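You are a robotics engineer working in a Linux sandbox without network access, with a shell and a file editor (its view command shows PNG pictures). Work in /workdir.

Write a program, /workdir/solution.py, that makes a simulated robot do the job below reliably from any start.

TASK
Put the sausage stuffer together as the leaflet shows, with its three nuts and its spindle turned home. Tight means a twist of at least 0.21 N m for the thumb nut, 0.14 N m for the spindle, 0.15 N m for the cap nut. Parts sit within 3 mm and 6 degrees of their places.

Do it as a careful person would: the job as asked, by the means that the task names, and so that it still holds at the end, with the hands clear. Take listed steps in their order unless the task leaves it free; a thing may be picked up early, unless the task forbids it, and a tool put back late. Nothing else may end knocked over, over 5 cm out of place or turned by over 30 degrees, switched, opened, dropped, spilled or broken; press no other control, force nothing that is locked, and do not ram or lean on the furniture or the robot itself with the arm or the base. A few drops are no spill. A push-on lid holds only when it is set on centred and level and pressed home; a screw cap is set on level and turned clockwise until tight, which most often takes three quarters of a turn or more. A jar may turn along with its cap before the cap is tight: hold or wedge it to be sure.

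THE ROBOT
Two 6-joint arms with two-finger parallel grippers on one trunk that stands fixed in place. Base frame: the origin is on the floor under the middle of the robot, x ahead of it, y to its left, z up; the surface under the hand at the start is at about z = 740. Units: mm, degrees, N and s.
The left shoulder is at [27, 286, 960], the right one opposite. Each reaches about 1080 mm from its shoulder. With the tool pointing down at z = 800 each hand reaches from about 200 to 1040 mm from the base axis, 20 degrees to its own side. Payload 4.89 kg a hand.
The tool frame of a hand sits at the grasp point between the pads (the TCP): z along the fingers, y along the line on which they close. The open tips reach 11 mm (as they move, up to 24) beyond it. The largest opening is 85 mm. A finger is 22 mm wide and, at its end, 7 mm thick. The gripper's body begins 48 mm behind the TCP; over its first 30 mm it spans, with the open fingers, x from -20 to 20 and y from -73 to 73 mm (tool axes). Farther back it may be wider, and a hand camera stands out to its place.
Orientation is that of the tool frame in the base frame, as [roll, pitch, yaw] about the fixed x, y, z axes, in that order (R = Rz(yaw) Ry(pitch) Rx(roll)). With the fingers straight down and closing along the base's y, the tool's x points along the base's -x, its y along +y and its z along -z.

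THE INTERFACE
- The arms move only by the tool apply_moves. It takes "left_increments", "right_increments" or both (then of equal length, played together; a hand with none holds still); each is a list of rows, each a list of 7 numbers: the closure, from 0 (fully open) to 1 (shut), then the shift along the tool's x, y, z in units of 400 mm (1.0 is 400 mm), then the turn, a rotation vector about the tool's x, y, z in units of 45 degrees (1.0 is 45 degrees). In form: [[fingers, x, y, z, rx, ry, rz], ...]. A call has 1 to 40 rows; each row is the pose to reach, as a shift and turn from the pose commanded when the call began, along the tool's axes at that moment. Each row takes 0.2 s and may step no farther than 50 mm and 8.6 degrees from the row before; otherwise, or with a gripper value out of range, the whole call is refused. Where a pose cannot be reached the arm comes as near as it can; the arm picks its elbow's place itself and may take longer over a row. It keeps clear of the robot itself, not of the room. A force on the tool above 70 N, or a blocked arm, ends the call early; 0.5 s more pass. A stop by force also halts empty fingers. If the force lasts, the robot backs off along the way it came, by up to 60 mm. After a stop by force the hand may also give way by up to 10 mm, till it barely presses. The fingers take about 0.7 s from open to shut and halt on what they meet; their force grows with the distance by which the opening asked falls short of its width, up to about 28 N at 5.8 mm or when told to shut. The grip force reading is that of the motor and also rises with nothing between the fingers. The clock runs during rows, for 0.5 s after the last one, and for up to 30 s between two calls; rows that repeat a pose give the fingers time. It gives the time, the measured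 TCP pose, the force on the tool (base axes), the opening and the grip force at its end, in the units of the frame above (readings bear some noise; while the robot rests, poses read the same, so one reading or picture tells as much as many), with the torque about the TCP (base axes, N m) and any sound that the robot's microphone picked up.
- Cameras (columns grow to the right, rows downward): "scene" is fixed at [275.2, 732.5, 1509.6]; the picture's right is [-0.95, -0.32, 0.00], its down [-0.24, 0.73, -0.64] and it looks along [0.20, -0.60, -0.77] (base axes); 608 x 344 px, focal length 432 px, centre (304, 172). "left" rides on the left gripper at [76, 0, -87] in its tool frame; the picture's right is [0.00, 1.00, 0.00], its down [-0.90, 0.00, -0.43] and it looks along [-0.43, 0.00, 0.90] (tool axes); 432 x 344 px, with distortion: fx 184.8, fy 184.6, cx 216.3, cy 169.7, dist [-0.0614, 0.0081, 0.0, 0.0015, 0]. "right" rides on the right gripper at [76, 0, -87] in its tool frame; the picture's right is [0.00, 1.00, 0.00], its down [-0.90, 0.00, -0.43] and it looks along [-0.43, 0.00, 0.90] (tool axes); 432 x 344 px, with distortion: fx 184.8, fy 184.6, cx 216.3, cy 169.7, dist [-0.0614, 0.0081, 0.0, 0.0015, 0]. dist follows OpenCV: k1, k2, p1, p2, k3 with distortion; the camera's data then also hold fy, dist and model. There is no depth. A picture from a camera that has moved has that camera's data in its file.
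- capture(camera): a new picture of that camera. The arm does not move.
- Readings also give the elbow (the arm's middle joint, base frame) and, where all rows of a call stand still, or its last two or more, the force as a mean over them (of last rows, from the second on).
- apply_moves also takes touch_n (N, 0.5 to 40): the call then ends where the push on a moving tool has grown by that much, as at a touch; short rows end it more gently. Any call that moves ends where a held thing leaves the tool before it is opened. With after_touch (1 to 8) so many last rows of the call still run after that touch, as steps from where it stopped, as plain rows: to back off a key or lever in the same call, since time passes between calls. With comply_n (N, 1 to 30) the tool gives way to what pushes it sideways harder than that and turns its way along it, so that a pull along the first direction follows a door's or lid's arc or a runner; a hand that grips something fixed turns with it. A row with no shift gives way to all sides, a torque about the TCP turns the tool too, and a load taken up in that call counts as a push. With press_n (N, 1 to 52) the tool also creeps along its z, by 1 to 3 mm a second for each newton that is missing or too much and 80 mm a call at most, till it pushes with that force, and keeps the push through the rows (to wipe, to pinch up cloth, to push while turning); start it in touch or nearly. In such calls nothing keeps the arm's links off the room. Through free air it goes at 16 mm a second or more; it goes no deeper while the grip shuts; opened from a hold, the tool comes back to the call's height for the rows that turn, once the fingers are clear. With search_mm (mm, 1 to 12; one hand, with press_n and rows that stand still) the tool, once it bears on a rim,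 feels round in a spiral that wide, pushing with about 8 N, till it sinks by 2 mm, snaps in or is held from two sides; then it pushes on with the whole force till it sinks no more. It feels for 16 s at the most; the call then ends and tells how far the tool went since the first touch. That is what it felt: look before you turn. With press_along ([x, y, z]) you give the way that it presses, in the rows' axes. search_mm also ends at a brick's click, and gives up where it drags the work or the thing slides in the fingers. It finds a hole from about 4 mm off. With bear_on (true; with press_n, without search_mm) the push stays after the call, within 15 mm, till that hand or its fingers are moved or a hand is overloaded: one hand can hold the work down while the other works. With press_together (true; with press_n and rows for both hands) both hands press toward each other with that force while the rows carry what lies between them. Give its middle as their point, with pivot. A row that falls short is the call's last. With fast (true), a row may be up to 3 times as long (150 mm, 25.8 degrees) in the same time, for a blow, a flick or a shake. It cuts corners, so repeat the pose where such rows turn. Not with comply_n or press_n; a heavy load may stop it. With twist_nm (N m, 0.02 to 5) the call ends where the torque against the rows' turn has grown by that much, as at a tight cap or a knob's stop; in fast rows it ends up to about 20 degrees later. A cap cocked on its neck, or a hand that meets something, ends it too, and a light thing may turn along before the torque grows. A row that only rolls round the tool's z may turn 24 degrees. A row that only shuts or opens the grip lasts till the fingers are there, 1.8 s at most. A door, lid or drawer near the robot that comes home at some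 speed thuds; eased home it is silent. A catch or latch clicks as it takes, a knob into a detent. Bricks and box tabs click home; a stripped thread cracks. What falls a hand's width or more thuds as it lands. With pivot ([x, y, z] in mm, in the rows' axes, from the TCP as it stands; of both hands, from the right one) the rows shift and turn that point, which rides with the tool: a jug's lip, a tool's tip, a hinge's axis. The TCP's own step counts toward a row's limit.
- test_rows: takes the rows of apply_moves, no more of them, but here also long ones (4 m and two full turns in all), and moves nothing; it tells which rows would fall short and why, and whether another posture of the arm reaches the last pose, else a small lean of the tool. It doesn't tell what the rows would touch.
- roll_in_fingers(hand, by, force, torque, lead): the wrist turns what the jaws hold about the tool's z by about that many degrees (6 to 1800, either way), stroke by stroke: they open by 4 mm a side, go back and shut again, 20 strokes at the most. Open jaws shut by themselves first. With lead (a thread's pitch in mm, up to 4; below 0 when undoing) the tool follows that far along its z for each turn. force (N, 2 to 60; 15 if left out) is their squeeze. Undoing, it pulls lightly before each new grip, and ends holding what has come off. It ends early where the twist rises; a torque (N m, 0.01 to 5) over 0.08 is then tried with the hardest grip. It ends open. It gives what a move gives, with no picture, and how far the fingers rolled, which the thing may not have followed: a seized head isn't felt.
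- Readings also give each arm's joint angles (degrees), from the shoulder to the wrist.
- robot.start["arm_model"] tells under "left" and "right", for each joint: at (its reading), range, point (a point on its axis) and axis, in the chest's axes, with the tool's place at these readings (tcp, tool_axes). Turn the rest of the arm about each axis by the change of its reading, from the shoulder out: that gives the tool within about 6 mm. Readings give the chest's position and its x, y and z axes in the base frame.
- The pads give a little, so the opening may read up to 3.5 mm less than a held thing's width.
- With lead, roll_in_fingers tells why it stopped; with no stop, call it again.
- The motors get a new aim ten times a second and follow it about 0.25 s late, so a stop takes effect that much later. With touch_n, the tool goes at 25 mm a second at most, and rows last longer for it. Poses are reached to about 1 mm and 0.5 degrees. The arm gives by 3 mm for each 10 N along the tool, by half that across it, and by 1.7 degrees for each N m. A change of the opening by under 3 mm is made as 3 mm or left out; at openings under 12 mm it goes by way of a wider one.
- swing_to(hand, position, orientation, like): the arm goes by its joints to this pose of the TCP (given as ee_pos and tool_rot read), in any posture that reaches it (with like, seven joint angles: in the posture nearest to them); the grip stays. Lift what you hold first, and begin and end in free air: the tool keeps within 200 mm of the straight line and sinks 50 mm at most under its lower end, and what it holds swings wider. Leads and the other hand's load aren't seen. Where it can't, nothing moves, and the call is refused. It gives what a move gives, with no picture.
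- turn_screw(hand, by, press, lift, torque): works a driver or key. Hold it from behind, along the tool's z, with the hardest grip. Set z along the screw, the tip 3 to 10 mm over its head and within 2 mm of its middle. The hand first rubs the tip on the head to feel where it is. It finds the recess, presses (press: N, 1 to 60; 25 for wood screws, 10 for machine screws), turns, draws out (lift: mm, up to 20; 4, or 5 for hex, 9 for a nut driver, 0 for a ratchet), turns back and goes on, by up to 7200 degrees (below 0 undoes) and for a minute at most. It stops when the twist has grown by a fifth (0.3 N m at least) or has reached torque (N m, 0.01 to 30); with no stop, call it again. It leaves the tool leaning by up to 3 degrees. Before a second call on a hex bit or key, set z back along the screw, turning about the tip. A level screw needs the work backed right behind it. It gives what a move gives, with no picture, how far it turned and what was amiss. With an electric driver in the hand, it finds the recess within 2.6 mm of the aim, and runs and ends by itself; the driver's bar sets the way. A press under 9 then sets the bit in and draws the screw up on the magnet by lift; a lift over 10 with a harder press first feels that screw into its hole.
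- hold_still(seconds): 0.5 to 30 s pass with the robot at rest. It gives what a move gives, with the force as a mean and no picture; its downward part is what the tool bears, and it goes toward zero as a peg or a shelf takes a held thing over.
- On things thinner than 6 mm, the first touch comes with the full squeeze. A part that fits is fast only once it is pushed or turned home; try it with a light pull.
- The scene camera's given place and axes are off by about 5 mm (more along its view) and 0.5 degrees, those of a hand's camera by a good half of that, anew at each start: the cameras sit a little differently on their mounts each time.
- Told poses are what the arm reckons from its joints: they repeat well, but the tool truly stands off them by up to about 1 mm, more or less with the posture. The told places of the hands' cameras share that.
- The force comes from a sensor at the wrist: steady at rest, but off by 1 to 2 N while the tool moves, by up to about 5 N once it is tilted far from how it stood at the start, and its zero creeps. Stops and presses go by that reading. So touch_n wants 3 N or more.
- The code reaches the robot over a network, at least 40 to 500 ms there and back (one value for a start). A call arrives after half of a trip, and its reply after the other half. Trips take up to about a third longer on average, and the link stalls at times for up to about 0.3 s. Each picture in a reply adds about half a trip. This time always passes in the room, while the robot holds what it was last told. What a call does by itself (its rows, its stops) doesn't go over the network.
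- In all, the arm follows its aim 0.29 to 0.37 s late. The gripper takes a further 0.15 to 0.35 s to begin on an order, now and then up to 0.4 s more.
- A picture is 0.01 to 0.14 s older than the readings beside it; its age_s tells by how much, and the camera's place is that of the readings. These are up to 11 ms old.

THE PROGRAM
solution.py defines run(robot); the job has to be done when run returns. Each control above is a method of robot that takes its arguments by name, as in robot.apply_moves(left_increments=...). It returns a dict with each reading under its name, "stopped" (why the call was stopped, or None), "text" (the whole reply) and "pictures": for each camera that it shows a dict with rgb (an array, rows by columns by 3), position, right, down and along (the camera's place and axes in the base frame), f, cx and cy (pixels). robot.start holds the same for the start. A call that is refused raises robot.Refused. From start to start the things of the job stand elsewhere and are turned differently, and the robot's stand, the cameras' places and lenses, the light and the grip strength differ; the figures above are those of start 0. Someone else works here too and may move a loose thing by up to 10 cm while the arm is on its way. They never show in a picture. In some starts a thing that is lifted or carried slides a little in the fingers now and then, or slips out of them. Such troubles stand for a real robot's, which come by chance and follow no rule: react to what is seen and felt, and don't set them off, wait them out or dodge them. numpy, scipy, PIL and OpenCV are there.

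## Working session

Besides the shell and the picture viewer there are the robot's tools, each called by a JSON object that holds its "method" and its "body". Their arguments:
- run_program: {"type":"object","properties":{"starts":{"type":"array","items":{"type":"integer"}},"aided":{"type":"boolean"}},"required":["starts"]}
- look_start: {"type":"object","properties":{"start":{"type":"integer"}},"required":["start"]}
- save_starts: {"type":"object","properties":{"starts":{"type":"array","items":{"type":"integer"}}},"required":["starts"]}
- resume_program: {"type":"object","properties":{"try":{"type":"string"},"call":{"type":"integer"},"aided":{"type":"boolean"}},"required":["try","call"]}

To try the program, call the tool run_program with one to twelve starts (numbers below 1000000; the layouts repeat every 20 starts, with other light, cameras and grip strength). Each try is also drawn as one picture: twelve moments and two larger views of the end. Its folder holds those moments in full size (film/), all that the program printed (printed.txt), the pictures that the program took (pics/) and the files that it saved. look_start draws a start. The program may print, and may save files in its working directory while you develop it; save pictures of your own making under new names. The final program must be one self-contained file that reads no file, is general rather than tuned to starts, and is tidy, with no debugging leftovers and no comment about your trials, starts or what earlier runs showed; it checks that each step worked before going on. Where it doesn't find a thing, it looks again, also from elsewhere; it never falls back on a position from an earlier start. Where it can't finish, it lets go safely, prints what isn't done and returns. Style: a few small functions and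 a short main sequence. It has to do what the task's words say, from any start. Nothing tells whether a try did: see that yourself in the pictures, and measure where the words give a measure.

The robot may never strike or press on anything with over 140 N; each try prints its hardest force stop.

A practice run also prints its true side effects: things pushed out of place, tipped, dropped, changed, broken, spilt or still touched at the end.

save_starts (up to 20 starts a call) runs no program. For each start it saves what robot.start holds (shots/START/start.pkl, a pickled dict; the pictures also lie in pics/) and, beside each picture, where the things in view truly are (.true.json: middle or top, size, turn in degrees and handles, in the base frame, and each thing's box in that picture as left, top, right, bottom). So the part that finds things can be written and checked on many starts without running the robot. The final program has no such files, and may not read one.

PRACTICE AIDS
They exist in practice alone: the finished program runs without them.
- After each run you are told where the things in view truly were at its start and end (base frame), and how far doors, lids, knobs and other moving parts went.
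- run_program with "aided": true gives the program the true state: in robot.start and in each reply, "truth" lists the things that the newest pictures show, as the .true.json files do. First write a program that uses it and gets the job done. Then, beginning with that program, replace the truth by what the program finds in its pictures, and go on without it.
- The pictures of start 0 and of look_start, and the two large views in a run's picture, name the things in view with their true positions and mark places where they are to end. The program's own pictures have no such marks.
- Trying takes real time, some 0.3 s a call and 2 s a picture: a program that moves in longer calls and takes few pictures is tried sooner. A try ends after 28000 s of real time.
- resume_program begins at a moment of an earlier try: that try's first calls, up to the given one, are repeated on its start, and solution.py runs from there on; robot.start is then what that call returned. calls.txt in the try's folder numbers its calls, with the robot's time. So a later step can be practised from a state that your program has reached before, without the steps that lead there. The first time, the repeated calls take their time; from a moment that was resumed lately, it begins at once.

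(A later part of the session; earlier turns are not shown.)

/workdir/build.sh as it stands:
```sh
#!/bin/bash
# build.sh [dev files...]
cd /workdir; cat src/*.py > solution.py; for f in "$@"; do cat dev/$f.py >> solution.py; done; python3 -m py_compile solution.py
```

```bash
cd /workdir && cat src/g_steps.py dev/harness.py dev/log.py
```

```text
# ---------------------------------------------------------------- taking a part and putting it on

def best_stance(arm, poses, opening, things):
    """The tool pose that keeps the hand clearest of the things and the wrist nearest its middle, with its cost."""
    hand = skin_of(hand_solids(opening))

    def cost(pose):
        gap, angle = gaps(carry(pose, hand), things), abs(arm.wrist(pose)[2])
        return (np.maximum(6 - gap, 0) ** 2).sum() / 6 + 30 * (gap < 1).sum() + (angle / 120) ** 2 + 5 * max(angle - 160, 0)

    return min(((cost(pose), pose) for pose in poses), key=lambda entry: entry[0])


def choose_grip(bench, arm, name, pose, seat):
    """The width, the grip, the jaws' opening and the tool's pose that suit both the part's place and its seat."""
    width, options = grips(name, is_lying(pose))
    plans = []
    for rank, grip in enumerate(options):
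        later = 0
        if is_lying(seat) == is_lying(pose):
            later = best_stance(arm, stances(name, seat, grip), min(width + 14, 85), bench.stuffer(arm))[0]
        for play in (8, 5, 2.5):
            opening = min(width + 2 * play, 85)
            cost, tool = best_stance(arm, stances(name, pose, grip), opening, bench.obstacles(arm))
            plans.append((cost + later + 0.6 * rank + 20 / play, grip, opening, tool))
    return width, *min(plans, key=lambda plan: plan[0])[1:]


def grasp(arm, name, pose, grip, tool, width):
    """Goes round the part, sees that it is still there, and shuts the fingers on it."""
    arm.approach(tool)
    seen, quality = fit(SHAPES[name], pose, [arm.look()], [2, 2, 0.5, 0.3, 0.3, 2], axes=tool)
    if quality < 0.25 or apart(seen, pose)[0] > 3.5:
        raise Failed(f"the {name} has been moved")
    missed = place_of(inverse(arm.pose) @ tool) * [1, 0, 1]
    arm.fingers(0)
    if abs(arm.opening - width) > 2.2:
        arm.let_go()
        raise Failed(f"the fingers didn't get the {name}")
    arm.part, arm.held, arm.width = name, shift(missed) @ inverse(grip), arm.opening


def measure_held(arm):
    """Looks whether the held part has slid or swung between the pads, and notes where it is now."""
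    view, shape, tool = arm.look(), SHAPES[arm.part], arm.pose
    pads = shift(Z * (tip_reach(arm.width) - 6))
    spread = [3, 0.3, 3, 0.3, 5, 0.3]
    pose, quality = fit(shape, tool @ arm.held, [view], spread, axes=tool)
    for sink, swung in ((6, 0), (0, 12), (0, -12), (12, 0), (0, 25), (0, -25)):
        start = tool @ pads @ shift(Z * sink) @ turn(Y * swung) @ inverse(pads) @ arm.held
        rival, rating = fit(shape, start, [view], spread, axes=tool)
        if rating > quality + 0.08:
            pose, quality = rival, rating
    off, angle = apart(pose, tool @ arm.held)
    if quality > 0.3 and (off > 2.5 or angle > 3):
        arm.held = inverse(tool) @ pose
    return view


def hand_over(bench, giver):
    """Passes a part that is held from its side to the other hand, which takes it from its end."""
    taker, name = bench.other(giver), giver.part
    width, (grip, *_) = grips(name, False)
    pose = shift(450, 0, TABLE + 310) @ turn(X * -45 * taker.sign) @ shift(-place_of(grip))
    bench.travel(giver, giver.over([450, 100 * giver.sign, TABLE + 300]))
    measure_held(giver)
    giver.move(stances(name, pose, inverse(giver.held))[0], rest=3)
    pose, hand = giver.pose @ giver.held, moved(hand_solids(giver.opening + 20), giver.pose)
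    views = []
    for back, spin in ((70, 50), (25, -50)):
        tool = best_stance(taker, stances(name, pose, grip), 60, hand)[1]
        taker.move(tool @ shift(Z * -140) if not views else taker.aim)
        taker.approach(tool @ shift(Z * -back) @ turn(Z * spin))
        views.append(taker.look())
    pose, _ = fit(SHAPES[name], pose, views, [3] * 6, hand[:2] + hand[3:5])
    tool = best_stance(taker, stances(name, pose, grip), width + 16, hand)[1]
    taker.move(tool @ shift(Z * -25))
    taker.fingers(width + 16)
    grasp(taker, name, pose, grip, tool, width)
    giver.let_go(10)
    giver.move(giver.aim @ shift(Z * -70))
    bench.park(giver)
    return taker


def pick_up(bench, name, seat):
    """Takes a part from where it lies so that it can go to its seat; gives the arm that holds it."""
    arm, pose = bench.locate(name)
    width, grip, opening, tool = choose_grip(bench, arm, name, pose, arm.stand @ seat)
    bench.descend(arm, tool)
    arm.fingers(opening)
    grasp(arm, name, pose, grip, tool, width)
    bench.taken_from = pose
    bench.rise(arm)
    return hand_over(bench, arm) if is_lying(pose) and not is_lying(seat) else arm


def line_up(bench, arm, seat, depth):
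    """Brings the held part to just before the way into its seat; gives the tool's pose for the seated part."""
    def goal():
        poses = stances(arm.part, arm.stand @ seat, inverse(arm.held))
        return best_stance(arm, poses, min(arm.width + 14, 85), bench.stuffer(arm))[1]

    def before():
        return shift((arm.stand @ seat)[:3, 2] * (depth + 6)) @ goal()

    bench.travel(arm, before())
    if not bench.stand_in_place(arm, measure_held(arm)):
        bench.measure_stand(arm, bench.overview(arm))
    for _ in range(3):
        held = arm.held
        if np.linalg.norm(turn_of(inverse(arm.aim) @ goal())) > 10 or np.linalg.norm((before() - arm.aim)[:2, 3]) > 15:
            bench.travel(arm, before())
        arm.approach(before())
        measure_held(arm)
        if arm.held is held:
            return goal()
    raise Failed(f"the {arm.part} keeps sliding in the fingers")


def push_in(arm, goal, way, slack):
    """Pushes the held part to the goal, feeling round where it meets a rim; tells whether it got there."""
    def short():
        return (place_of(goal) - place_of(arm.pose)) @ way

    for search in (2, 4, None):
        arm.slide(way * (short() + 4), touch_n=5)
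        if short() < slack or not search:
            return short() < slack
        arm.press(way, 9, search_mm=search)


def catch_thread(arm, axis):
    """Gives the held part its first third of a turn; tells whether it then withstands a light pull."""
    start = inverse(axis) @ arm.aim
    arm.press(-Z, 4, [axis @ turn(Z * -angle) @ start for angle in range(8, 121, 8)])
    caught = not arm.slide(Z * 5, touch_n=4)
    return caught


def tighten(arm, name, seat):
    """Screws a part whose thread has caught down to its seat, till the twist is reached."""
    pitch, torque = THREADS[name]
    grip = grips(name, False)[1][0]
    left = THREAD_TURNS * 360 - 120
    while left > -900:
        arm.move(arm.over(carry(seat, place_of(grip)) + Z * pitch * max(left, 0) / 360), rest=2)
        rolled, stopped = arm.roll(1800, pitch, torque)
        left -= max(rolled, 60)
        if stopped and "torque asked" in stopped and left < 500:
            return
    raise Failed(f"the {name} doesn't get tight")


def put_on(bench, arm, seat, depth):
    """Puts the held part into its seat, screws it home if it has a thread, and lets go of it."""
    name = arm.part
    start = seat @ shift(Z * THREADS[name][0] * THREAD_TURNS) if name in THREADS else seat
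    for _ in range(3):
        goal = line_up(bench, arm, start, depth)
        way = -(arm.stand @ seat)[:3, 2]
        if name == "ring":
            arm.move(goal, touch_n=4)
            break
        if push_in(arm, goal, way, min(depth / 2 + 0.5, 3)):
            if name not in THREADS:
                arm.press(way, 10)
                break
            if catch_thread(arm, arm.pose @ arm.held):
                break
        arm.slide(-way * (depth + 6))
    else:
        raise Failed(f"the {name} doesn't go into its seat")
    arm.let_go()
    if name in THREADS:
        tighten(arm, name, arm.stand @ seat)


def check_seat(bench, arm, name, seat):
    """Looks from one side after another till the part is seen in its seat."""
    seat = arm.stand @ seat
    arm.slide(Z * 60)
    arm.move(arm.aim, rest=2)
    views = [arm.look()]
    for angle in (-100, 100, None):
        pose, quality = fit(SHAPES[name], seat, views, [1.5, 1.5, 3, 4, 4, 1], bench.stuffer(arm))
        off, tilt = apart(pose, seat)
        if quality > 0.25 and off < 3 and tilt < 5:
            return
        if angle:
            views.append(bench.view(arm, place_of(views[0].tool), angle))
    raise Failed(f"the {name} isn't in its seat")


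def put_back(bench, arm):
    """Sets down what the arm holds where it was taken from, and lifts the hand clear."""
    if arm.part:
        solids = moved(SHAPES[arm.part], bench.taken_from)
        hanging = middle_of(moved(arm.load(), arm.aim))
        goal = shift(middle_of(solids) - hanging - Z * 10) @ arm.aim
        bench.travel(arm, goal)
        arm.move(goal, touch_n=4)
        arm.let_go()
    bench.rise(arm)


def assemble(bench, name, seat, depth):
    """One step of the leaflet; after a mishap it looks over the table and begins the step again."""
    for tries_left in range(4, -1, -1):
        try:
            if not bench.loose or tries_left < 4:
                bench.survey()
            arm = pick_up(bench, name, seat)
            put_on(bench, arm, seat, depth)
            check_seat(bench, arm, name, seat)
            bench.built += moved(SHAPES[name], seat)
            bench.wanted.remove(name)
            return
        except Failed as mishap:
            print(mishap)
            for arm in bench.arms:
                put_back(bench, arm)
            if not tries_left:
                raise


def run(robot):
    bench = Bench(robot)
    try:
        for name, seat, depth in STEPS:
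            assemble(bench, name, seat, depth)
        print("The sausage stuffer is put together.")
    except (Failed, robot.Refused) as reason:
        print(f"Stopped: {reason}. Not put on: {', '.join(bench.wanted)}.")
    for arm in bench.arms:
        put_back(bench, arm)
        bench.park(arm)
# ======== development harness
import pickle, glob, os, sys, time as _t
np.set_printoptions(precision=2, suppress=True, linewidth=160)
_N=[0]; _ROBOT=[None]; _TRUTH={}
NAMES={'stand':'stuffer stand','tube':'stuffing tube','clip':'locking clip','ring':'sealing ring','barrel':'filled barrel','cover':'barrel cover'}
def true(name,k=0):
    return _TRUTH[NAMES.get(name,name)][k]
def _note(r):
    got={}
    for t in r.get('truth') or []: got.setdefault(t['name'],[]).append(t)
    _TRUTH.update(got)
class Spy:
    def __init__(s,robot): s.r=robot; s.start=robot.start; s.Refused=robot.Refused; s.n=0; s.t=0; _note(robot.start)
    def __getattr__(s,name):
        f=getattr(s.r,name)
        def g(**kw):
            r=f(**kw); s.n+=1; s.t=r.get('time_s',s.t); _note(r)
            extra={k:(np.round(v,2).tolist() if isinstance(v,(list,float)) else v) for k,v in kw.items() if not k.endswith('increments')}
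            side=kw.get('hand') or ('left' if 'left_increments' in kw else 'right')
            if name not in('capture','test_rows') and (r['stopped'] or set(extra)-{'touch_n'}):
                known=('time_s','left_','right_','chest','left joints','right joints','truth')
                txt=' | '.join(l for l in r['text'].split('\n') if l and not l.startswith(known))
                txt=txt.replace('the force on the tool changed by as much as was asked; the commanded pose now lies on the row\'s line, as far along as the tool got','touch'); extra.pop('press_along',0)
                print(f"    #{s.n} {name[:5]} {side} {extra} p={r[side+'_ee_pos']} f={r[side+'_contact_force']} t={r[side+'_wrist_torque']} w={r[side+'_width']} :: {txt}")
            else:
                for l in r.get('text','').split('\n'):
                    if 'sound' in l or 'heard' in l: print(f'  #{s.n}',l)
            return r
        return g
def overlay(view,solids,others=(),s=3):
    pts,_,w=visible_edges(view,solids,others)
    uv=view.pixels(pts) if len(pts) else np.array([[216,170.]])
    c=(uv.min(0)+uv.max(0))/2; h=int(np.clip((uv.max(0)-uv.min(0)).max()/2+12,50,170)); s=420/(2*h)
    M=np.array([[-s,0,210+s*c[0]],[0,-s,210+s*c[1]]])
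    im=cv2.warpAffine(view.rgb,M,(420,420),flags=cv2.INTER_CUBIC); im=np.clip(255*(im/255.)**0.7,0,255).astype(np.uint8)
    for p,k in zip(uv@M[:,:2].T+M[:,2],w): cv2.circle(im,(int(p[0]*16),int(p[1]*16)),14,(0,255,255) if k>.5 else (255,0,255),-1,cv2.LINE_AA,4)
    return im
def show(label,view,solids,others=()):
    im=overlay(view,solids,others); _N[0]+=1
    cv2.putText(im,'%d %s'%(_N[0],label),(3,14),0,0.5,(255,255,0),1); cv2.imwrite('d%03d.png'%_N[0],im[:,:,::-1])
    pickle.dump(dict(label=label,view={k:v for k,v in view.__dict__.items() if k in('rgb','tool','mount','focal','centre','lens')},hand=[h.__dict__ for h in view.hand],solids=[h.__dict__ for h in solids],others=[h.__dict__ for h in others]),open('d%03d.pkl'%_N[0],'wb'))
def ps(pose): return '%s %s'%(np.round(place_of(pose),1),np.round(Rotation.from_matrix(pose[:3,:3]).as_euler('xyz',degrees=True),1))
def shot(robot,cam,name):
    cv2.imwrite(name+'.png',robot.capture(camera=cam)['pictures'][cam]['rgb'][:,:,::-1])

# ======== development hooks
TN={**NAMES,'blue tray':'barrel tray','green tray':'spindle tray'}
CEN={'stand':[0,-17.5,93],'tube':[0,0,53.3],'spindle':[0,0,49],'clip':[0,0,29],'ring':[0,0,2.5],'barrel':[0,0,42.5],'piston':[0,0,19],'cover':[0,0,11],'yoke':[0,0,8],'thumb nut':[0,0,6.5],'hand grip':[0,0,8],'cap nut':[0,0,8.5]}
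_SPY=[None]; _B=[None]
def err(name,pose):
    tr=_TRUTH.get(TN.get(name,name))
    if not tr: return ''
    c=carry(pose,np.array(CEN.get(name,[0,0,12]),float)); t=min(tr,key=lambda t:np.linalg.norm(c-t['centre']))
    return 'err%s tilt%s'%(np.round(c-t['centre'],1),t['tilt'])
def nameof(solids): return next((n for n,s in SHAPES.items() if s is solids),'stand')
def log(*a): print('[%d %.0fs]'%(_SPY[0].n,_SPY[0].t),*a)
_fit=fit; _LAST=[]
def fit(solids,pose,views,spread,*a,**k):
    p,q=_fit(solids,pose,views,spread,*a,**k); who=sys._getframe(1).f_code.co_name; n=nameof(solids)
    if who in('recognise','<listcomp>','measure_held') or (who=='measure_stand' and 'mount_spread' not in k): _LAST.append((q,p,views)); return p,q
    d=inverse(pose)@p
    log('  fit',who,n,'q%.2f'%q,'d',np.round(place_of(p)-place_of(pose),1),np.round(turn_of(d),1),err(n,p),len(views))
    show('%s %s %.2f'%(who,n,q),views[-1],moved(solids,p),a[0] if a else ()); return p,q
_rec=recognise
def recognise(name,views,area,*a,**k):
    F=_rec(name,views,area,*a,**k)
    if len(views)<4:
        log('  recognise',name,' | '.join('%.2f %s %s %s'%(s,np.round(place_of(p)),np.round(p[:3,2],2),err(name,p)) for s,p in F[:(4 if name in('tube','spindle') else 2)]))
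        for v in views: show('rec %s %.2f'%(name,F[0][0]),v,moved(SHAPES[name],F[0][1]))
    return F
_mh=measure_held
def measure_held(arm):
    _LAST.clear(); h=arm.held; v=_mh(arm); q,p,_=_LAST[0]; b=max(_LAST,key=lambda e:e[0])
    f=lambda p:'%s %s'%(np.round(place_of(inverse(arm.pose)@p)-place_of(h),1),np.round(turn_of(inverse(arm.pose)@p@inverse(h)),1))
    log('  held',arm.part,'q%.2f'%q,f(p),('best q%.2f %s'%(b[0],f(b[1])) if b[0]>q+.03 else ''),'CHANGED' if arm.held is not h else '',err(arm.part,arm.pose@arm.held),'w',arm.opening)
    show('held %s %.2f'%(arm.part,q),v,moved(SHAPES[arm.part],arm.pose@arm.held)); return v
_sv=Bench.survey
def _survey(self):
    _sv(self); log('survey',[a.mount for a in self.arms]); print('     '+'; '.join('%s %s'%(n,err(n,p) or np.round(place_of(p))) for n,p in self.loose))
Bench.survey=_survey
_cg=choose_grip
def choose_grip(bench,arm,name,pose,seat):
    r=_cg(bench,arm,name,pose,seat); w,g,o,t=r
    log('  grip',name,np.round(place_of(g),1),'open',o,'angle %.0f'%arm.wrist(t)[2],'gaps',np.sort(gaps(carry(t,skin_of(hand_solids(o))),bench.obstacles(arm)))[:3].round(1)); return r
_pi=push_in
def push_in(arm,goal,way,slack):
    r=_pi(arm,goal,way,slack); log('  push_in',r,'left',np.round(place_of(goal)-place_of(arm.pose),1),'angle %.0f'%arm.wrist(goal)[2],'gap',gaps(carry(goal,skin_of(hand_solids(min(85,arm.width+14)))),_B[0].stuffer(arm)).min().round(1)); return r
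_as=assemble
def assemble(bench,name,seat,depth):
    _B[0]=bench; k=len(STEPS)-len(bench.wanted)
    pickle.dump(dict(arms=[{a:b for a,b in arm.__dict__.items() if a!='robot'} for arm in bench.arms],k=k,loose=bench.loose,misses=bench.misses,surveys=bench.surveys),open('state%d.pkl'%k,'wb'))
    log('STEP',k,name); _as(bench,name,seat,depth)
    t=_TRUTH.get(TN.get(name,name)); log('DONE',name,err(name,bench.arms[0].stand@seat))
_run=run
def restore(robot,folder,k):
    _SPY[0]=robot=Spy(robot); bench=Bench(robot); st=pickle.load(open(glob.glob('/workdir/runs/%s/state%d.pkl'%(folder,k))[0],'rb'))
    for arm,d in zip(bench.arms,st['arms']): arm.__dict__.update(d); arm.read(robot.start)
    bench.loose,bench.misses,bench.surveys=st['loose'],st['misses'],st['surveys']
    for name,seat,_ in STEPS[:k]: bench.built+=moved(SHAPES[name],seat); bench.wanted.remove(name)
    _B[0]=bench; return robot,bench
def run(robot):
    _SPY[0]=Spy(robot); _run(_SPY[0]); print('.\n'*400)
```

```bash
cd /workdir && ./build.sh harness log && echo ok && ls runs
```

```text
ok
002_start1
003_start1
004_start1
005_start19
006_start19
007_start19
008_start19
009_start19
010_start19
011_start19
012_start19
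013_start19
014_start19
015_start0
015_start1
015_start10
015_start11
015_start2
015_start3
015_start4
015_start5
015_start6
015_start7
015_start8
015_start9
016_start32
016_start33
016_start34
016_start35
016_start36
016_start37
016_start38
016_start39
```

{"method": "run_program", "body": {"starts": [19,0,2,7], "aided": true}}

```text
start 19: the program ran to its end; ended at 821 s after 319 calls; force stops 1, the hardest at 102 N; side effects: none; picture: runs/017_start19/film.png
truly, at the start (base frame, mm): stuffer stand middle [622.0, 142.0, 833.0], turned -72.0 degrees; sealing ring middle [495.0, 499.0, 754.0], turned -90.0 degrees; filled barrel middle [672.0, 496.0, 786.0], turned -125.0 degrees; piston middle [482.0, -79.0, 763.0], turned -95.0 degrees; barrel cover middle [671.0, -97.0, 755.0], turned -95.0 degrees; yoke middle [607.0, -252.0, 752.0], turned -5.0 degrees; hand grip middle [575.0, -83.0, 752.0], turned -95.0 degrees; stuffing tube middle [635.0, 376.0, 764.0], turned -90.0 degrees; locking clip middle [496.0, 374.0, 773.0], turned -90.0 degrees; thumb nut middle [464.0, -173.0, 750.0], turned -95.0 degrees; thumb nut middle [451.0, -231.0, 750.0], turned -143.0 degrees; spindle middle [570.0, -162.0, 793.0], turned -95.0 degrees; cap nut middle [619.0, -167.0, 752.0], turned -6.0 degrees; salt shaker middle [850.0, -620.0, 898.0], turned -90.0 degrees; spindle tray middle [570.0, -157.0, 753.0], turned -95.0 degrees; sausage stuffer leaflet middle [873.0, 178.0, 873.0], turned -90.0 degrees
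truly, at the end (base frame, mm): stuffer stand middle [622.0, 143.0, 833.0], turned -72.0 degrees; sealing ring middle [497.0, 498.0, 754.0], turned -89.0 degrees; filled barrel middle [674.0, 497.0, 786.0], turned -125.0 degrees; piston middle [482.0, -79.0, 763.0], turned -95.0 degrees; barrel cover middle [671.0, -97.0, 755.0], turned -95.0 degrees; yoke middle [607.0, -252.0, 752.0], turned -5.0 degrees; hand grip middle [575.0, -83.0, 752.0], turned -95.0 degrees; stuffing tube middle [547.0, 120.0, 771.0], turned -71.0 degrees; locking clip middle [467.0, 358.0, 755.0], turned -82.0 degrees; thumb nut middle [464.0, -173.0, 750.0], turned -95.0 degrees; thumb nut middle [451.0, -231.0, 750.0], turned -143.0 degrees; spindle middle [570.0, -162.0, 793.0], turned -95.0 degrees; cap nut middle [619.0, -167.0, 752.0], turned -6.0 degrees; barrel tray middle [583.0, 440.0, 752.0], turned -89.0 degrees; spindle tray middle [570.0, -157.0, 753.0], turned -95.0 degrees
3  0.1  5.9] tilt0; thumb nut err[-1.8  0.1  5.7] tilt0; cap nut err[ 0.6 -0.   1. ] tilt0; spindle err[ 2.2  1.8 -3. ] tilt0
    #283 apply right {} p=[692.9, -490.3, 982.8] f=[-5.2, 2.8, 3.4] t=[-0.21, -0.42, 0.09] w=75.2 :: stops so far: 1, the hardest at 102 N | stopped in row 12 (right hand): the force on the tool passed its limit at 102 N (the readings are from after the stop); the commanded pose is now the measured one
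the right arm was stopped on its way
[292 740s]   fit stand_in_place stand q0.70 d [ 0.8  0.2 -0.3] [ 0.   0.  -0.5] err[-0.5 -1.   3.8] tilt0 1
[302 754s]   fit stand_in_place stand q0.61 d [ 1.9  0.6 -0.3] [ 0.  0. -0.] err[ 1.5  0.3 -1.1] tilt0 1
[310 771s]   fit measure_stand stand q0.66 d [-0.7 -0.7 -0. ] [0.  0.  0.2] err[-0.5 -0.3 -0.2] tilt0 3
[310 771s] survey [array([-2.77,  1.01, -0.33, -0.25,  0.09,  0.17]), array([-0.15,  1.4 ,  3.1 ,  0.28,  0.32,  0.18])]
     blue tray err[ 0.9  0.2 -3.9] tilt0; green tray err[ 1.3 -1.9 -0.8] tilt0; barrel err[ 0.5  1.5 -4.9] tilt0; ring err[-0.9  0.3  1.8] tilt0; piston err[-0.1  0.2  1.8] tilt0; cover err[-0.2 -1.   2.3] tilt0; yoke err[-0.7 -1.5  3.2] tilt0; hand grip err[-0.3 -0.   0.6] tilt0; clip err[-4.9  9.9 16.5] tilt108; thumb nut err[-0.7 -0.3  1. ] tilt0; thumb nut err[-0.4  0.2  1.3] tilt0; cap nut err[ 0.1 -0.1  1.9] tilt0; spindle err[-0.1 -0.2  1.5] tilt0
[317 814s]   recognise clip 0.06 [466. 358. 745.] [0. 0. 1.] err[-0.9  0.3 18.6] tilt108 | 0.05 [475. 332. 740.] [0. 0. 1.] err[  8.4 -25.6  13.8] tilt108
the clip isn't where it was seen
Stopped: the clip isn't where it was seen. Not put on: clip, ring, barrel, piston, cover, yoke, thumb nut, thumb nut, spindle, hand grip, cap nut.
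.
.
.
.
.
.
.
.
.
.
.
.
.
.
.
.
.
.
.
.
.
.
.
.
.
.
.
.
.
.
.
.
.
.
.
.
.
.
.
.
.
.
.
.
.
.
.
.
.
.
.
.
.
.
.
.
.
.
.
.
.
.
.
.
.
.
.
.
.
.
.
.
.
.
.
.
.
.
.
.
.
.
.
.
.
.
.
.
.
.
.
.
.
.
.
.
.
.
.
.
.
.
.
.
.
.
.
.
.
.
.
.
.
.
.
.
.
.
.
.
.
.
.
.
.
.
.
.
.
.
.
.
.
.
.
.
.
.
.
.
.
.
.
.
.
.
.
.
.
.
.
.
.
.
.
.
.
.
.
.
.
.
.
.
.
.
.
.
.
.
.
.
.
.
.
.
.
.
.
.
.
.
.
.
.
.
.
.
.
.
.
.
.
.
.
.
.
.
.
.
.
.
.
.
.
.
.
.
.
.
.
.
.
.
.
.
.
.
.
.
.
.
.
.
.
.
.
.
.
.
.
.
.
.
.
.
.
.
.
.
.
.
.
.
.
.
.
.
.
.
.
.
.
.
.
.
.
.
.
.
.
.
.
.
.
.
.
.
.
.
.
.
.
.
.
.
.
.
.
.
.
.
.
.
.
.
.
.
.
.
.
.
.
.
.
.
.
.
.
.
.
.
.
.
.
.
.
.
.
.
.
.
.
.
.
.
.
.
.
.
.
.
.
.
.
.
.
.
.
.
.
.
.
.
.
.
.
.
.
.
.
.
.
.
.
.
.
.
.
.
.
.
.
.
.
.
.
.
.
.
.
.
.
.
.
.
.
.
.
.
.
.
.
.
.
.
.
.
.
.
.
.
.
.
.
.
.
.
.
.
.
.
.
.
.
.
.
.
.
.

start 0: the program ran to its end; ended at 604 s after 260 calls; force stops 0; side effects: none; picture: runs/017_start0/film.png
truly, at the start (base frame, mm): stuffer stand middle [567.0, 108.0, 833.0], turned -19.0 degrees; sealing ring middle [495.0, 435.0, 754.0], turned -90.0 degrees; filled barrel middle [627.0, 414.0, 786.0], turned -166.0 degrees; piston middle [477.0, -126.0, 763.0], turned -89.0 degrees; barrel cover middle [667.0, -125.0, 755.0], turned -89.0 degrees; yoke middle [619.0, -286.0, 752.0], turned 1.0 degrees; hand grip middle [570.0, -120.0, 752.0], turned -89.0 degrees; stuffing tube middle [633.0, 311.0, 764.0], turned -90.0 degrees; locking clip middle [495.0, 310.0, 773.0], turned -90.0 degrees; thumb nut middle [623.0, -214.0, 750.0], turned 16.0 degrees; thumb nut middle [444.0, -251.0, 750.0], turned 88.0 degrees; spindle middle [573.0, -199.0, 793.0], turned -89.0 degrees; cap nut middle [678.0, -215.0, 752.0], turned -89.0 degrees; salt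 shaker middle [850.0, -670.0, 898.0], turned -90.0 degrees; barrel tray middle [580.0, 375.0, 752.0], turned -90.0 degrees; spindle tray middle [573.0, -194.0, 753.0], turned -89.0 degrees
truly, at the end (base frame, mm): stuffer stand middle [567.0, 108.0, 833.0], turned -19.0 degrees; filled barrel middle [574.0, 124.0, 839.0], turned 160.0 degrees; piston middle [477.0, -126.0, 763.0], turned -89.0 degrees; barrel cover middle [667.0, -125.0, 755.0], turned -89.0 degrees; yoke middle [619.0, -286.0, 752.0], turned 1.0 degrees; hand grip middle [570.0, -120.0, 752.0], turned -89.0 degrees; stuffing tube middle [542.0, 34.0, 771.0], turned -19.0 degrees; locking clip middle [549.0, 52.0, 783.0], turned 161.0 degrees; thumb nut middle [623.0, -214.0, 750.0], turned 16.0 degrees; thumb nut middle [444.0, -251.0, 750.0], turned 88.0 degrees; spindle middle [573.0, -199.0, 793.0], turned -89.0 degrees; cap nut middle [678.0, -215.0, 752.0], turned -89.0 degrees; spindle tray middle [573.0, -194.0, 753.0], turned -89.0 degrees; barrel tray middle [580.0, 375.0, 752.0], turned -90.0 degrees
0.4 2.1] tilt0; spindle err[ 0.6 -0.1  1.6] tilt0
the barrel wasn't found
[220 476s]   fit stand_in_place stand q0.54 d [0.3 1.4 0.2] [ 0.  0. -0.] err[0.9 1.  0.7] tilt0 1
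[230 491s]   fit stand_in_place stand q0.59 d [ 1.2 -0.1 -0.2] [ 0.   0.  -0.5] err[ 1.5 -0.5 -1.7] tilt0 1
[230 491s] survey [array([ 0.1 ,  1.14, -2.53,  0.14,  0.08, -0.04]), array([ 2.79, -2.22, -2.17, -0.  ,  0.02, -0.04])]
     blue tray err[ 0.4  0.1 -6. ] tilt0; green tray err[ 1.  -1.9 -5. ] tilt0; piston err[0.5 1.3 0.8] tilt0; cover err[0.9 0.4 0.1] tilt0; yoke err[ 1.6 -0.4 -0.1] tilt0; hand grip err[-0.1 -1.2 -3.1] tilt0; thumb nut err[1.2 0.1 2.5] tilt0; thumb nut err[0.9 0.7 0.7] tilt0; cap nut err[1.4 0.8 0.5] tilt0; spindle err[0.4 0.3 1.7] tilt0
the barrel wasn't found
[240 534s]   fit stand_in_place stand q0.51 d [ 0.6  2.1 -0. ] [0.  0.  0.3] err[1.4 1.7 0.4] tilt0 1
[248 552s]   fit measure_stand stand q0.49 d [ 0.  -1.3 -0. ] [0.  0.  0.3] err[ 0.9 -0.2  1. ] tilt0 3
[259 571s]   fit stand_in_place stand q0.50 d [ 1.6  0.4 -0.1] [ 0.   0.  -0.4] err[ 2.  -0.  -1.6] tilt0 1
[259 571s] survey [array([ 0.1 ,  1.14, -2.53,  0.14,  0.08, -0.04]), array([ 3.44, -1.58, -3.06,  0.05, -0.1 , -0.11])]
     blue tray err[ 1.2  0.6 -6.1] tilt0; green tray err[ 1.9 -2.1 -2.4] tilt0; piston err[0.9 1.4 1.1] tilt0; cover err[1.5 0.8 0.3] tilt0; yoke err[ 2.2 -0.2  0.7] tilt0; hand grip err[-0.5  0.3 -2.3] tilt0; thumb nut err[ 1.6 -0.5  0.3] tilt0; thumb nut err[1.2 0.2 1.3] tilt0; cap nut err[1.9 0.6 2.5] tilt0; spindle err[ 2.   1.1 -0.9] tilt0
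the barrel wasn't found
Stopped: the barrel wasn't found. Not put on: barrel, piston, cover, yoke, thumb nut, thumb nut, spindle, hand grip, cap nut.
.
.
.
.
.
.
.
.
.
.
.
.
.
.
.
.
.
.
.
.
.
.
.
.
.
.
.
.
.
.
.
.
.
.
.
.
.
.
.
.
.
.
.
.
.
.
.
.
.
.
.
.
.
.
.
.
.
.
.
.
.
.
.
.
.
.
.
.
.
.
.
.
.
.
.
.
.
.
.
.
.
.
.
.
.
.
.
.
.
.
.
.
.
.
.
.
.
.
.
.
.
.
.
.
.
.
.
.
.
.
.
.
.
.
.
.
.
.
.
.
.
.
.
.
.
.
.
.
.
.
.
.
.
.
.
.
.
.
.
.
.
.
.
.
.
.
.
.
.
.
.
.
.
.
.
.
.
.
.
.
.
.
.
.
.
.
.
.
.
.
.
.
.
.
.
.
.
.
.
.
.
.
.
.
.
.
.
.
.
.
.
.
.
.
.
.
.
.
.
.
.
.
.
.
.
.
.
.
.
.
.
.
.
.
.
.
.
.
.
.
.
.
.
.
.
.
.
.
.
.
.
.
.
.
.
.
.
.
.
.
.
.
.
.
.
.
.
.
.
.
.
.
.
.
.
.
.
.
.
.
.
.
.
.
.
.
.
.
.
.
.
.
.
.
.
.
.
.
.
.
.
.
.
.
.
.
.
.
.
.
.
.
.
.
.
.
.
.
.
.
.
.
.
.
.
.
.
.
.
.
.
.
.
.
.
.
.
.
.
.
.
.
.
.
.
.
.
.
.
.
.
.
.
.
.
.
.
.
.
.
.
.
.
.
.
.
.
.
.
.
.
.
.
.
.
.
.
.
.
.
.
.
.
.
.
.
.
.
.
.
.
.
.
.
.
.
.
.
.
.
.
.
.
.
.
.
.
.
.
.
.
.
.
.
.
.
.
.
.
.

start 2: the program ran to its end; ended at 737 s after 287 calls; force stops 0; side effects: none; picture: runs/017_start2/film.png
truly, at the start (base frame, mm): stuffer stand middle [436.0, 59.0, 833.0], turned 24.0 degrees; sealing ring middle [345.0, 385.0, 754.0], turned -90.0 degrees; filled barrel middle [500.0, 385.0, 786.0], turned -90.0 degrees; piston middle [323.0, -153.0, 763.0], turned -87.0 degrees; barrel cover middle [513.0, -144.0, 755.0], turned -87.0 degrees; yoke middle [472.0, -307.0, 752.0], turned 4.0 degrees; hand grip middle [416.0, -144.0, 752.0], turned -87.0 degrees; stuffing tube middle [495.0, 239.0, 757.0], turned -148.0 degrees; locking clip middle [345.0, 260.0, 773.0], turned -90.0 degrees; thumb nut middle [319.0, -249.0, 750.0], turned -87.0 degrees; thumb nut middle [344.0, -345.0, 750.0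], turned 168.0 degrees; spindle middle [412.0, -255.0, 756.0], turned -100.0 degrees; cap nut middle [567.0, -226.0, 752.0], turned 138.0 degrees; sausage stuffer leaflet middle [723.0, 6.0, 873.0], turned -86.0 degrees; salt shaker middle [700.0, -720.0, 898.0], turned -90.0 degrees; spindle tray middle [422.0, -218.0, 753.0], turned -87.0 degrees
truly, at the end (base frame, mm): stuffer stand middle [435.0, 59.0, 833.0], turned 23.0 degrees; sealing ring middle [352.0, 381.0, 754.0], turned -97.0 degrees; filled barrel middle [501.0, 385.0, 786.0], turned -90.0 degrees; piston middle [323.0, -153.0, 763.0], turned -87.0 degrees; barrel cover middle [513.0, -144.0, 755.0], turned -87.0 degrees; yoke middle [472.0, -307.0, 752.0], turned 4.0 degrees; hand grip middle [416.0, -144.0, 752.0], turned -87.0 degrees; stuffing tube middle [465.0, -13.0, 771.0], turned 23.0 degrees; locking clip middle [459.0, 5.0, 783.0], turned 24.0 degrees; thumb nut middle [319.0, -249.0, 750.0], turned -87.0 degrees; thumb nut middle [344.0, -345.0, 750.0], turned 168.0 degrees; spindle middle [412.0, -255.0, 756.0], turned -100.0 degrees; cap nut middle [567.0, -226.0, 752.0], turned 138.0 degrees; spindle tray middle [422.0, -218.0, 753.0], turned -87.0 degrees; barrel tray middle [431.0, 325.0, 752.0], turned -90.0 degrees
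 2.7] tilt0; cap nut err[-0.6 -0.5  2. ] tilt0; spindle err[-192.7 -291.8    2.2] tilt83
[239 607s]   recognise ring 0.72 [348. 384. 753.] [0. 0. 1.] err[0.2 0.7 2. ] tilt0 | 0.02 [298. 430. 750.] [0. 0. 1.] err[-50.3  46.7  -1.9] tilt0
[239 607s]   grip ring [ 0.  34.8 26. ] open 26.5 angle 2 gaps [ 6.8 14.8 15.2]
[246 625s]   fit grasp ring q0.63 d [ 0.1  0.5 -0.1] [ 0.1 -0.1 -0. ] err[0.3 1.2 1.9] tilt0 1
the fingers didn't get the ring
[259 647s]   fit stand_in_place stand q0.68 d [-0.9 -0.2 -0.1] [ 0.   0.  -0.7] err[ 0.2 -0.6  1.4] tilt0 1
[269 666s]   fit stand_in_place stand q0.78 d [-1.1  0.  -0.3] [ 0.   0.  -0.6] err[-0.4  0.   2.2] tilt0 1
[269 666s] survey [array([-2.2 ,  0.79,  1.72, -0.14, -0.05,  0.05]), array([-0.6 , -0.08, -1.1 ,  0.19, -0.12, -0.09])]
     blue tray err[ 0.  -1.  -3.7] tilt0; green tray err[ 0.1 -1.1 -4.1] tilt0; barrel err[-0.1  0.3 -3.7] tilt0; ring err[0.2 0.3 4.4] tilt0; piston err[ 0.  -0.4  2.2] tilt0; cover err[-0.3 -1.   1.4] tilt0; yoke err[-0.1 -0.6  1.7] tilt0; hand grip err[-1.1 -1.   0.8] tilt0; thumb nut err[-0.5  0.2  2.4] tilt0; thumb nut err[0.1 0.6 2.6] tilt0; cap nut err[-0.5 -1.1  1.8] tilt0; spindle err[-0.1 -0.7  3.7] tilt83
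[276 710s]   recognise ring 0.71 [350. 382. 753.] [0. 0. 1.] err[ 0.3 -0.2  1.8] tilt0 | 0.02 [299. 427. 751.] [0. 0. 1.] err[-51.3  45.   -0.6] tilt0
[276 710s]   grip ring [ 0.  34.8 26. ] open 26.5 angle 3 gaps [ 6.8 14.8 15.1]
[283 727s]   fit grasp ring q0.68 d [-0.4 -0.1  0.2] [0.  0.1 0. ] err[-0.1 -0.3  2. ] tilt0 1
the fingers didn't get the ring
Stopped: the fingers didn't get the ring. Not put on: ring, barrel, piston, cover, yoke, thumb nut, thumb nut, spindle, hand grip, cap nut.
.
.
.
.
.
.
.
.
.
.
.
.
.
.
.
.
.
.
.
.
.
.
.
.
.
.
.
.
.
.
.
.
.
.
.
.
.
.
.
.
.
.
.
.
.
.
.
.
.
.
.
.
.
.
.
.
.
.
.
.
.
.
.
.
.
.
.
.
.
.
.
.
.
.
.
.
.
.
.
.
.
.
.
.
.
.
.
.
.
.
.
.
.
.
.
.
.
.
.
.
.
.
.
.
.
.
.
.
.
.
.
.
.
.
.
.
.
.
.
.
.
.
.
.
.
.
.
.
.
.
.
.
.
.
.
.
.
.
.
.
.
.
.
.
.
.
.
.
.
.
.
.
.
.
.
.
.
.
.
.
.
.
.
.
.
.
.
.
.
.
.
.
.
.
.
.
.
.
.
.
.
.
.
.
.
.
.
.
.
.
.
.
.
.
.
.
.
.
.
.
.
.
.
.
.
.
.
.
.
.
.
.
.
.
.
.
.
.
.
.
.
.
.
.
.
.
.
.
.
.
.
.
.
.
.
.
.
.
.
.
.
.
.
.
.
.
.
.
.
.
.
.
.
.
.
.
.
.
.
.
.
.
.
.
.
.
.
.
.
.
.
.
.
.
.
.
.
.
.
.
.
.
.
.
.
.
.
.
.
.
.
.
.
.
.
.
.
.
.
.
.
.
.
.
.
.
.
.
.
.
.
.
.
.
.
.
.
.
.
.
.
.
.
.
.
.
.
.
.
.
.
.
.
.
.
.
.
.
.
.
.
.
.
.
.
.
.
.
.
.
.
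.
.
.
.
.
.
.
.
.
.
.
.
.
.
.
.
.
.
.
.
.
.
.
.
.
.
.
.
.
.
.
.
.
.
.
.
.
.
.
.
.
.
.
.
.
.
.
.
.

start 7: the program ran to its end; ended at 765 s after 283 calls; force stops 0; side effects: none; picture: runs/017_start7/film.png
truly, at the start (base frame, mm): stuffer stand middle [523.0, 38.0, 833.0], turned 37.0 degrees; sealing ring middle [436.0, 398.0, 754.0], turned -88.0 degrees; filled barrel middle [562.0, 370.0, 786.0], turned 21.0 degrees; piston middle [425.0, -171.0, 763.0], turned -91.0 degrees; barrel cover middle [615.0, -178.0, 755.0], turned -91.0 degrees; yoke middle [587.0, -346.0, 752.0], turned -171.0 degrees; hand grip middle [518.0, -170.0, 752.0], turned -91.0 degrees; stuffing tube middle [579.0, 280.0, 764.0], turned -87.0 degrees; locking clip middle [441.0, 273.0, 773.0], turned -88.0 degrees; thumb nut middle [413.0, -266.0, 750.0], turned -91.0 degrees; thumb nut middle [388.0, -360.0, 750.0], turned -139.0 degrees; spindle middle [506.0, -277.0, 756.0], turned -105.0 degrees; cap nut middle [563.0, -259.0, 752.0], turned -11.0 degrees; sausage stuffer leaflet middle [821.0, 81.0, 873.0], turned -93.0 degrees; spindle tray middle [518.0, -244.0, 753.0], turned -91.0 degrees; barrel tray middle [523.0, 341.0, 752.0], turned -88.0 degrees
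truly, at the end (base frame, mm): stuffer stand middle [523.0, 38.0, 833.0], turned 37.0 degrees; sealing ring middle [436.0, 398.0, 754.0], turned -88.0 degrees; filled barrel middle [561.0, 377.0, 786.0], turned 21.0 degrees; piston middle [425.0, -171.0, 763.0], turned -91.0 degrees; barrel cover middle [615.0, -178.0, 755.0], turned -91.0 degrees; yoke middle [587.0, -346.0, 752.0], turned -171.0 degrees; hand grip middle [518.0, -170.0, 752.0], turned -91.0 degrees; stuffing tube middle [569.0, -25.0, 771.0], turned 34.0 degrees; locking clip middle [334.0, 148.0, 742.0], turned -137.0 degrees; thumb nut middle [413.0, -266.0, 750.0], turned -91.0 degrees; thumb nut middle [388.0, -360.0, 750.0], turned -139.0 degrees; spindle middle [506.0, -277.0, 756.0], turned -105.0 degrees; cap nut middle [563.0, -259.0, 752.0], turned -11.0 degrees; spindle tray middle [518.0, -244.0, 753.0], turned -91.0 degrees; barrel tray middle [523.0, 342.0, 752.0], turned -88.0 degrees
lip wasn't found
[252 651s]   fit stand_in_place stand q0.65 d [0.2 0.  0.1] [0.  0.  0.1] err[ 0.6 -0.4 -0.8] tilt0 1
[262 668s]   fit stand_in_place stand q0.64 d [ 0.9 -0.7 -0.3] [0.  0.  0.1] err[ 1. -1. -0.] tilt0 1
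[262 668s] survey [array([ 1.75, -0.2 ,  2.47,  0.07, -0.34, -0.21]), array([ 0.32,  0.82, -0.95,  0.1 , -0.06, -0.06])]
     blue tray err[ 0.5 -1.6 -5.2] tilt0; green tray err[ 0.9 -0.9 -7.3] tilt0; barrel err[ 1.1 -0.  -6.1] tilt0; ring err[-0.7 -0.5  1.3] tilt0; piston err[ 0.2 -0.2  0.8] tilt0; cover err[ 0.3 -0.8 -1.9] tilt0; yoke err[-0.5 -0.9 -0.2] tilt0; hand grip err[-0.8  1.5  0.3] tilt0; thumb nut err[-0.2 -0.2  0.8] tilt0; thumb nut err[0.1 0.2 1.1] tilt0; cap nut err[0.1 0.1 0.9] tilt0; spindle err[3.1 2.7 1.3] tilt83
the clip wasn't found
[272 715s]   fit stand_in_place stand q0.67 d [ 0.3 -0.1 -0.5] [0.  0.  0.2] err[ 0.8 -0.6 -1.4] tilt0 1
[282 731s]   fit stand_in_place stand q0.67 d [ 0.6 -0.4 -0.3] [ 0.   0.  -0.2] err[ 0.6 -0.8 -0. ] tilt0 1
[282 731s] survey [array([ 1.75, -0.2 ,  2.47,  0.07, -0.34, -0.21]), array([ 0.32,  0.82, -0.95,  0.1 , -0.06, -0.06])]
     blue tray err[-1.1  0.2 -1.8] tilt0; green tray err[-0.6 -1.9 -5.5] tilt0; barrel err[ 0.8 -0.3 -5.1] tilt0; ring err[-0.4 -0.2  2.3] tilt0; piston err[-0.1 -0.3 -0.3] tilt0; cover err[ 0.  -0.7 -2.2] tilt0; yoke err[-0.4 -1.4 -1.4] tilt0; hand grip err[-0.4  1.7  0.6] tilt0; thumb nut err[-0.1 -2.3 -3.5] tilt0; thumb nut err[ 0.1 -1.3 -1. ] tilt0; cap nut err[-0.1 -0.3 -0.8] tilt0; spindle err[-0.4 -1.  -1.8] tilt83
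the clip wasn't found
Stopped: the clip wasn't found. Not put on: clip, ring, barrel, piston, cover, yoke, thumb nut, thumb nut, spindle, hand grip, cap nut.
.
.
.
.
.
.
.
.
.
.
.
.
.
.
.
.
.
.
.
.
.
.
.
.
.
.
.
.
.
.
.
.
.
.
.
.
.
.
.
.
.
.
.
.
.
.
.
.
.
.
.
.
.
.
.
.
.
.
.
.
.
.
.
.
.
.
.
.
.
.
.
.
.
.
.
.
.
.
.
.
.
.
.
.
.
.
.
.
.
.
.
.
.
.
.
.
.
.
.
.
.
.
.
.
.
.
.
.
.
.
.
.
.
.
.
.
.
.
.
.
.
.
.
.
.
.
.
.
.
.
.
.
.
.
.
.
.
.
.
.
.
.
.
.
.
.
.
.
.
.
.
.
.
.
.
.
.
.
.
.
.
.
.
.
.
.
.
.
.
.
.
.
.
.
.
.
.
.
.
.
.
.
.
.
.
.
.
.
.
.
.
.
.
.
.
.
.
.
.
.
.
.
.
.
.
.
.
.
.
.
.
.
.
.
.
.
.
.
.
.
.
.
.
.
.
.
.
.
.
.
.
.
.
.
.
.
.
.
.
.
.
.
.
.
.
.
.
.
.
.
.
.
.
.
.
.
.
.
.
.
.
.
.
.
.
.
.
.
.
.
.
.
.
.
.
.
.
.
.
.
.
.
.
.
.
.
.
.
.
.
.
.
.
.
.
.
.
.
.
.
.
.
.
.
.
.
.
.
.
.
.
.
.
.
.
.
.
.
.
.
.
.
.
.
.
.
.
.
.
.
.
.
.
.
.
.
.
.
.
.
.
.
.
.
.
.
.
.
.
.
.
.
.
.
.
.
.
.
.
.
.
.
.
.
.
.
.
.
.
.
.
.
.
.
.
.
.
.
.
.
.
.
.
.
.
.
.
.
.
.
.
.
.
.
.
.
.
.
.
.
```

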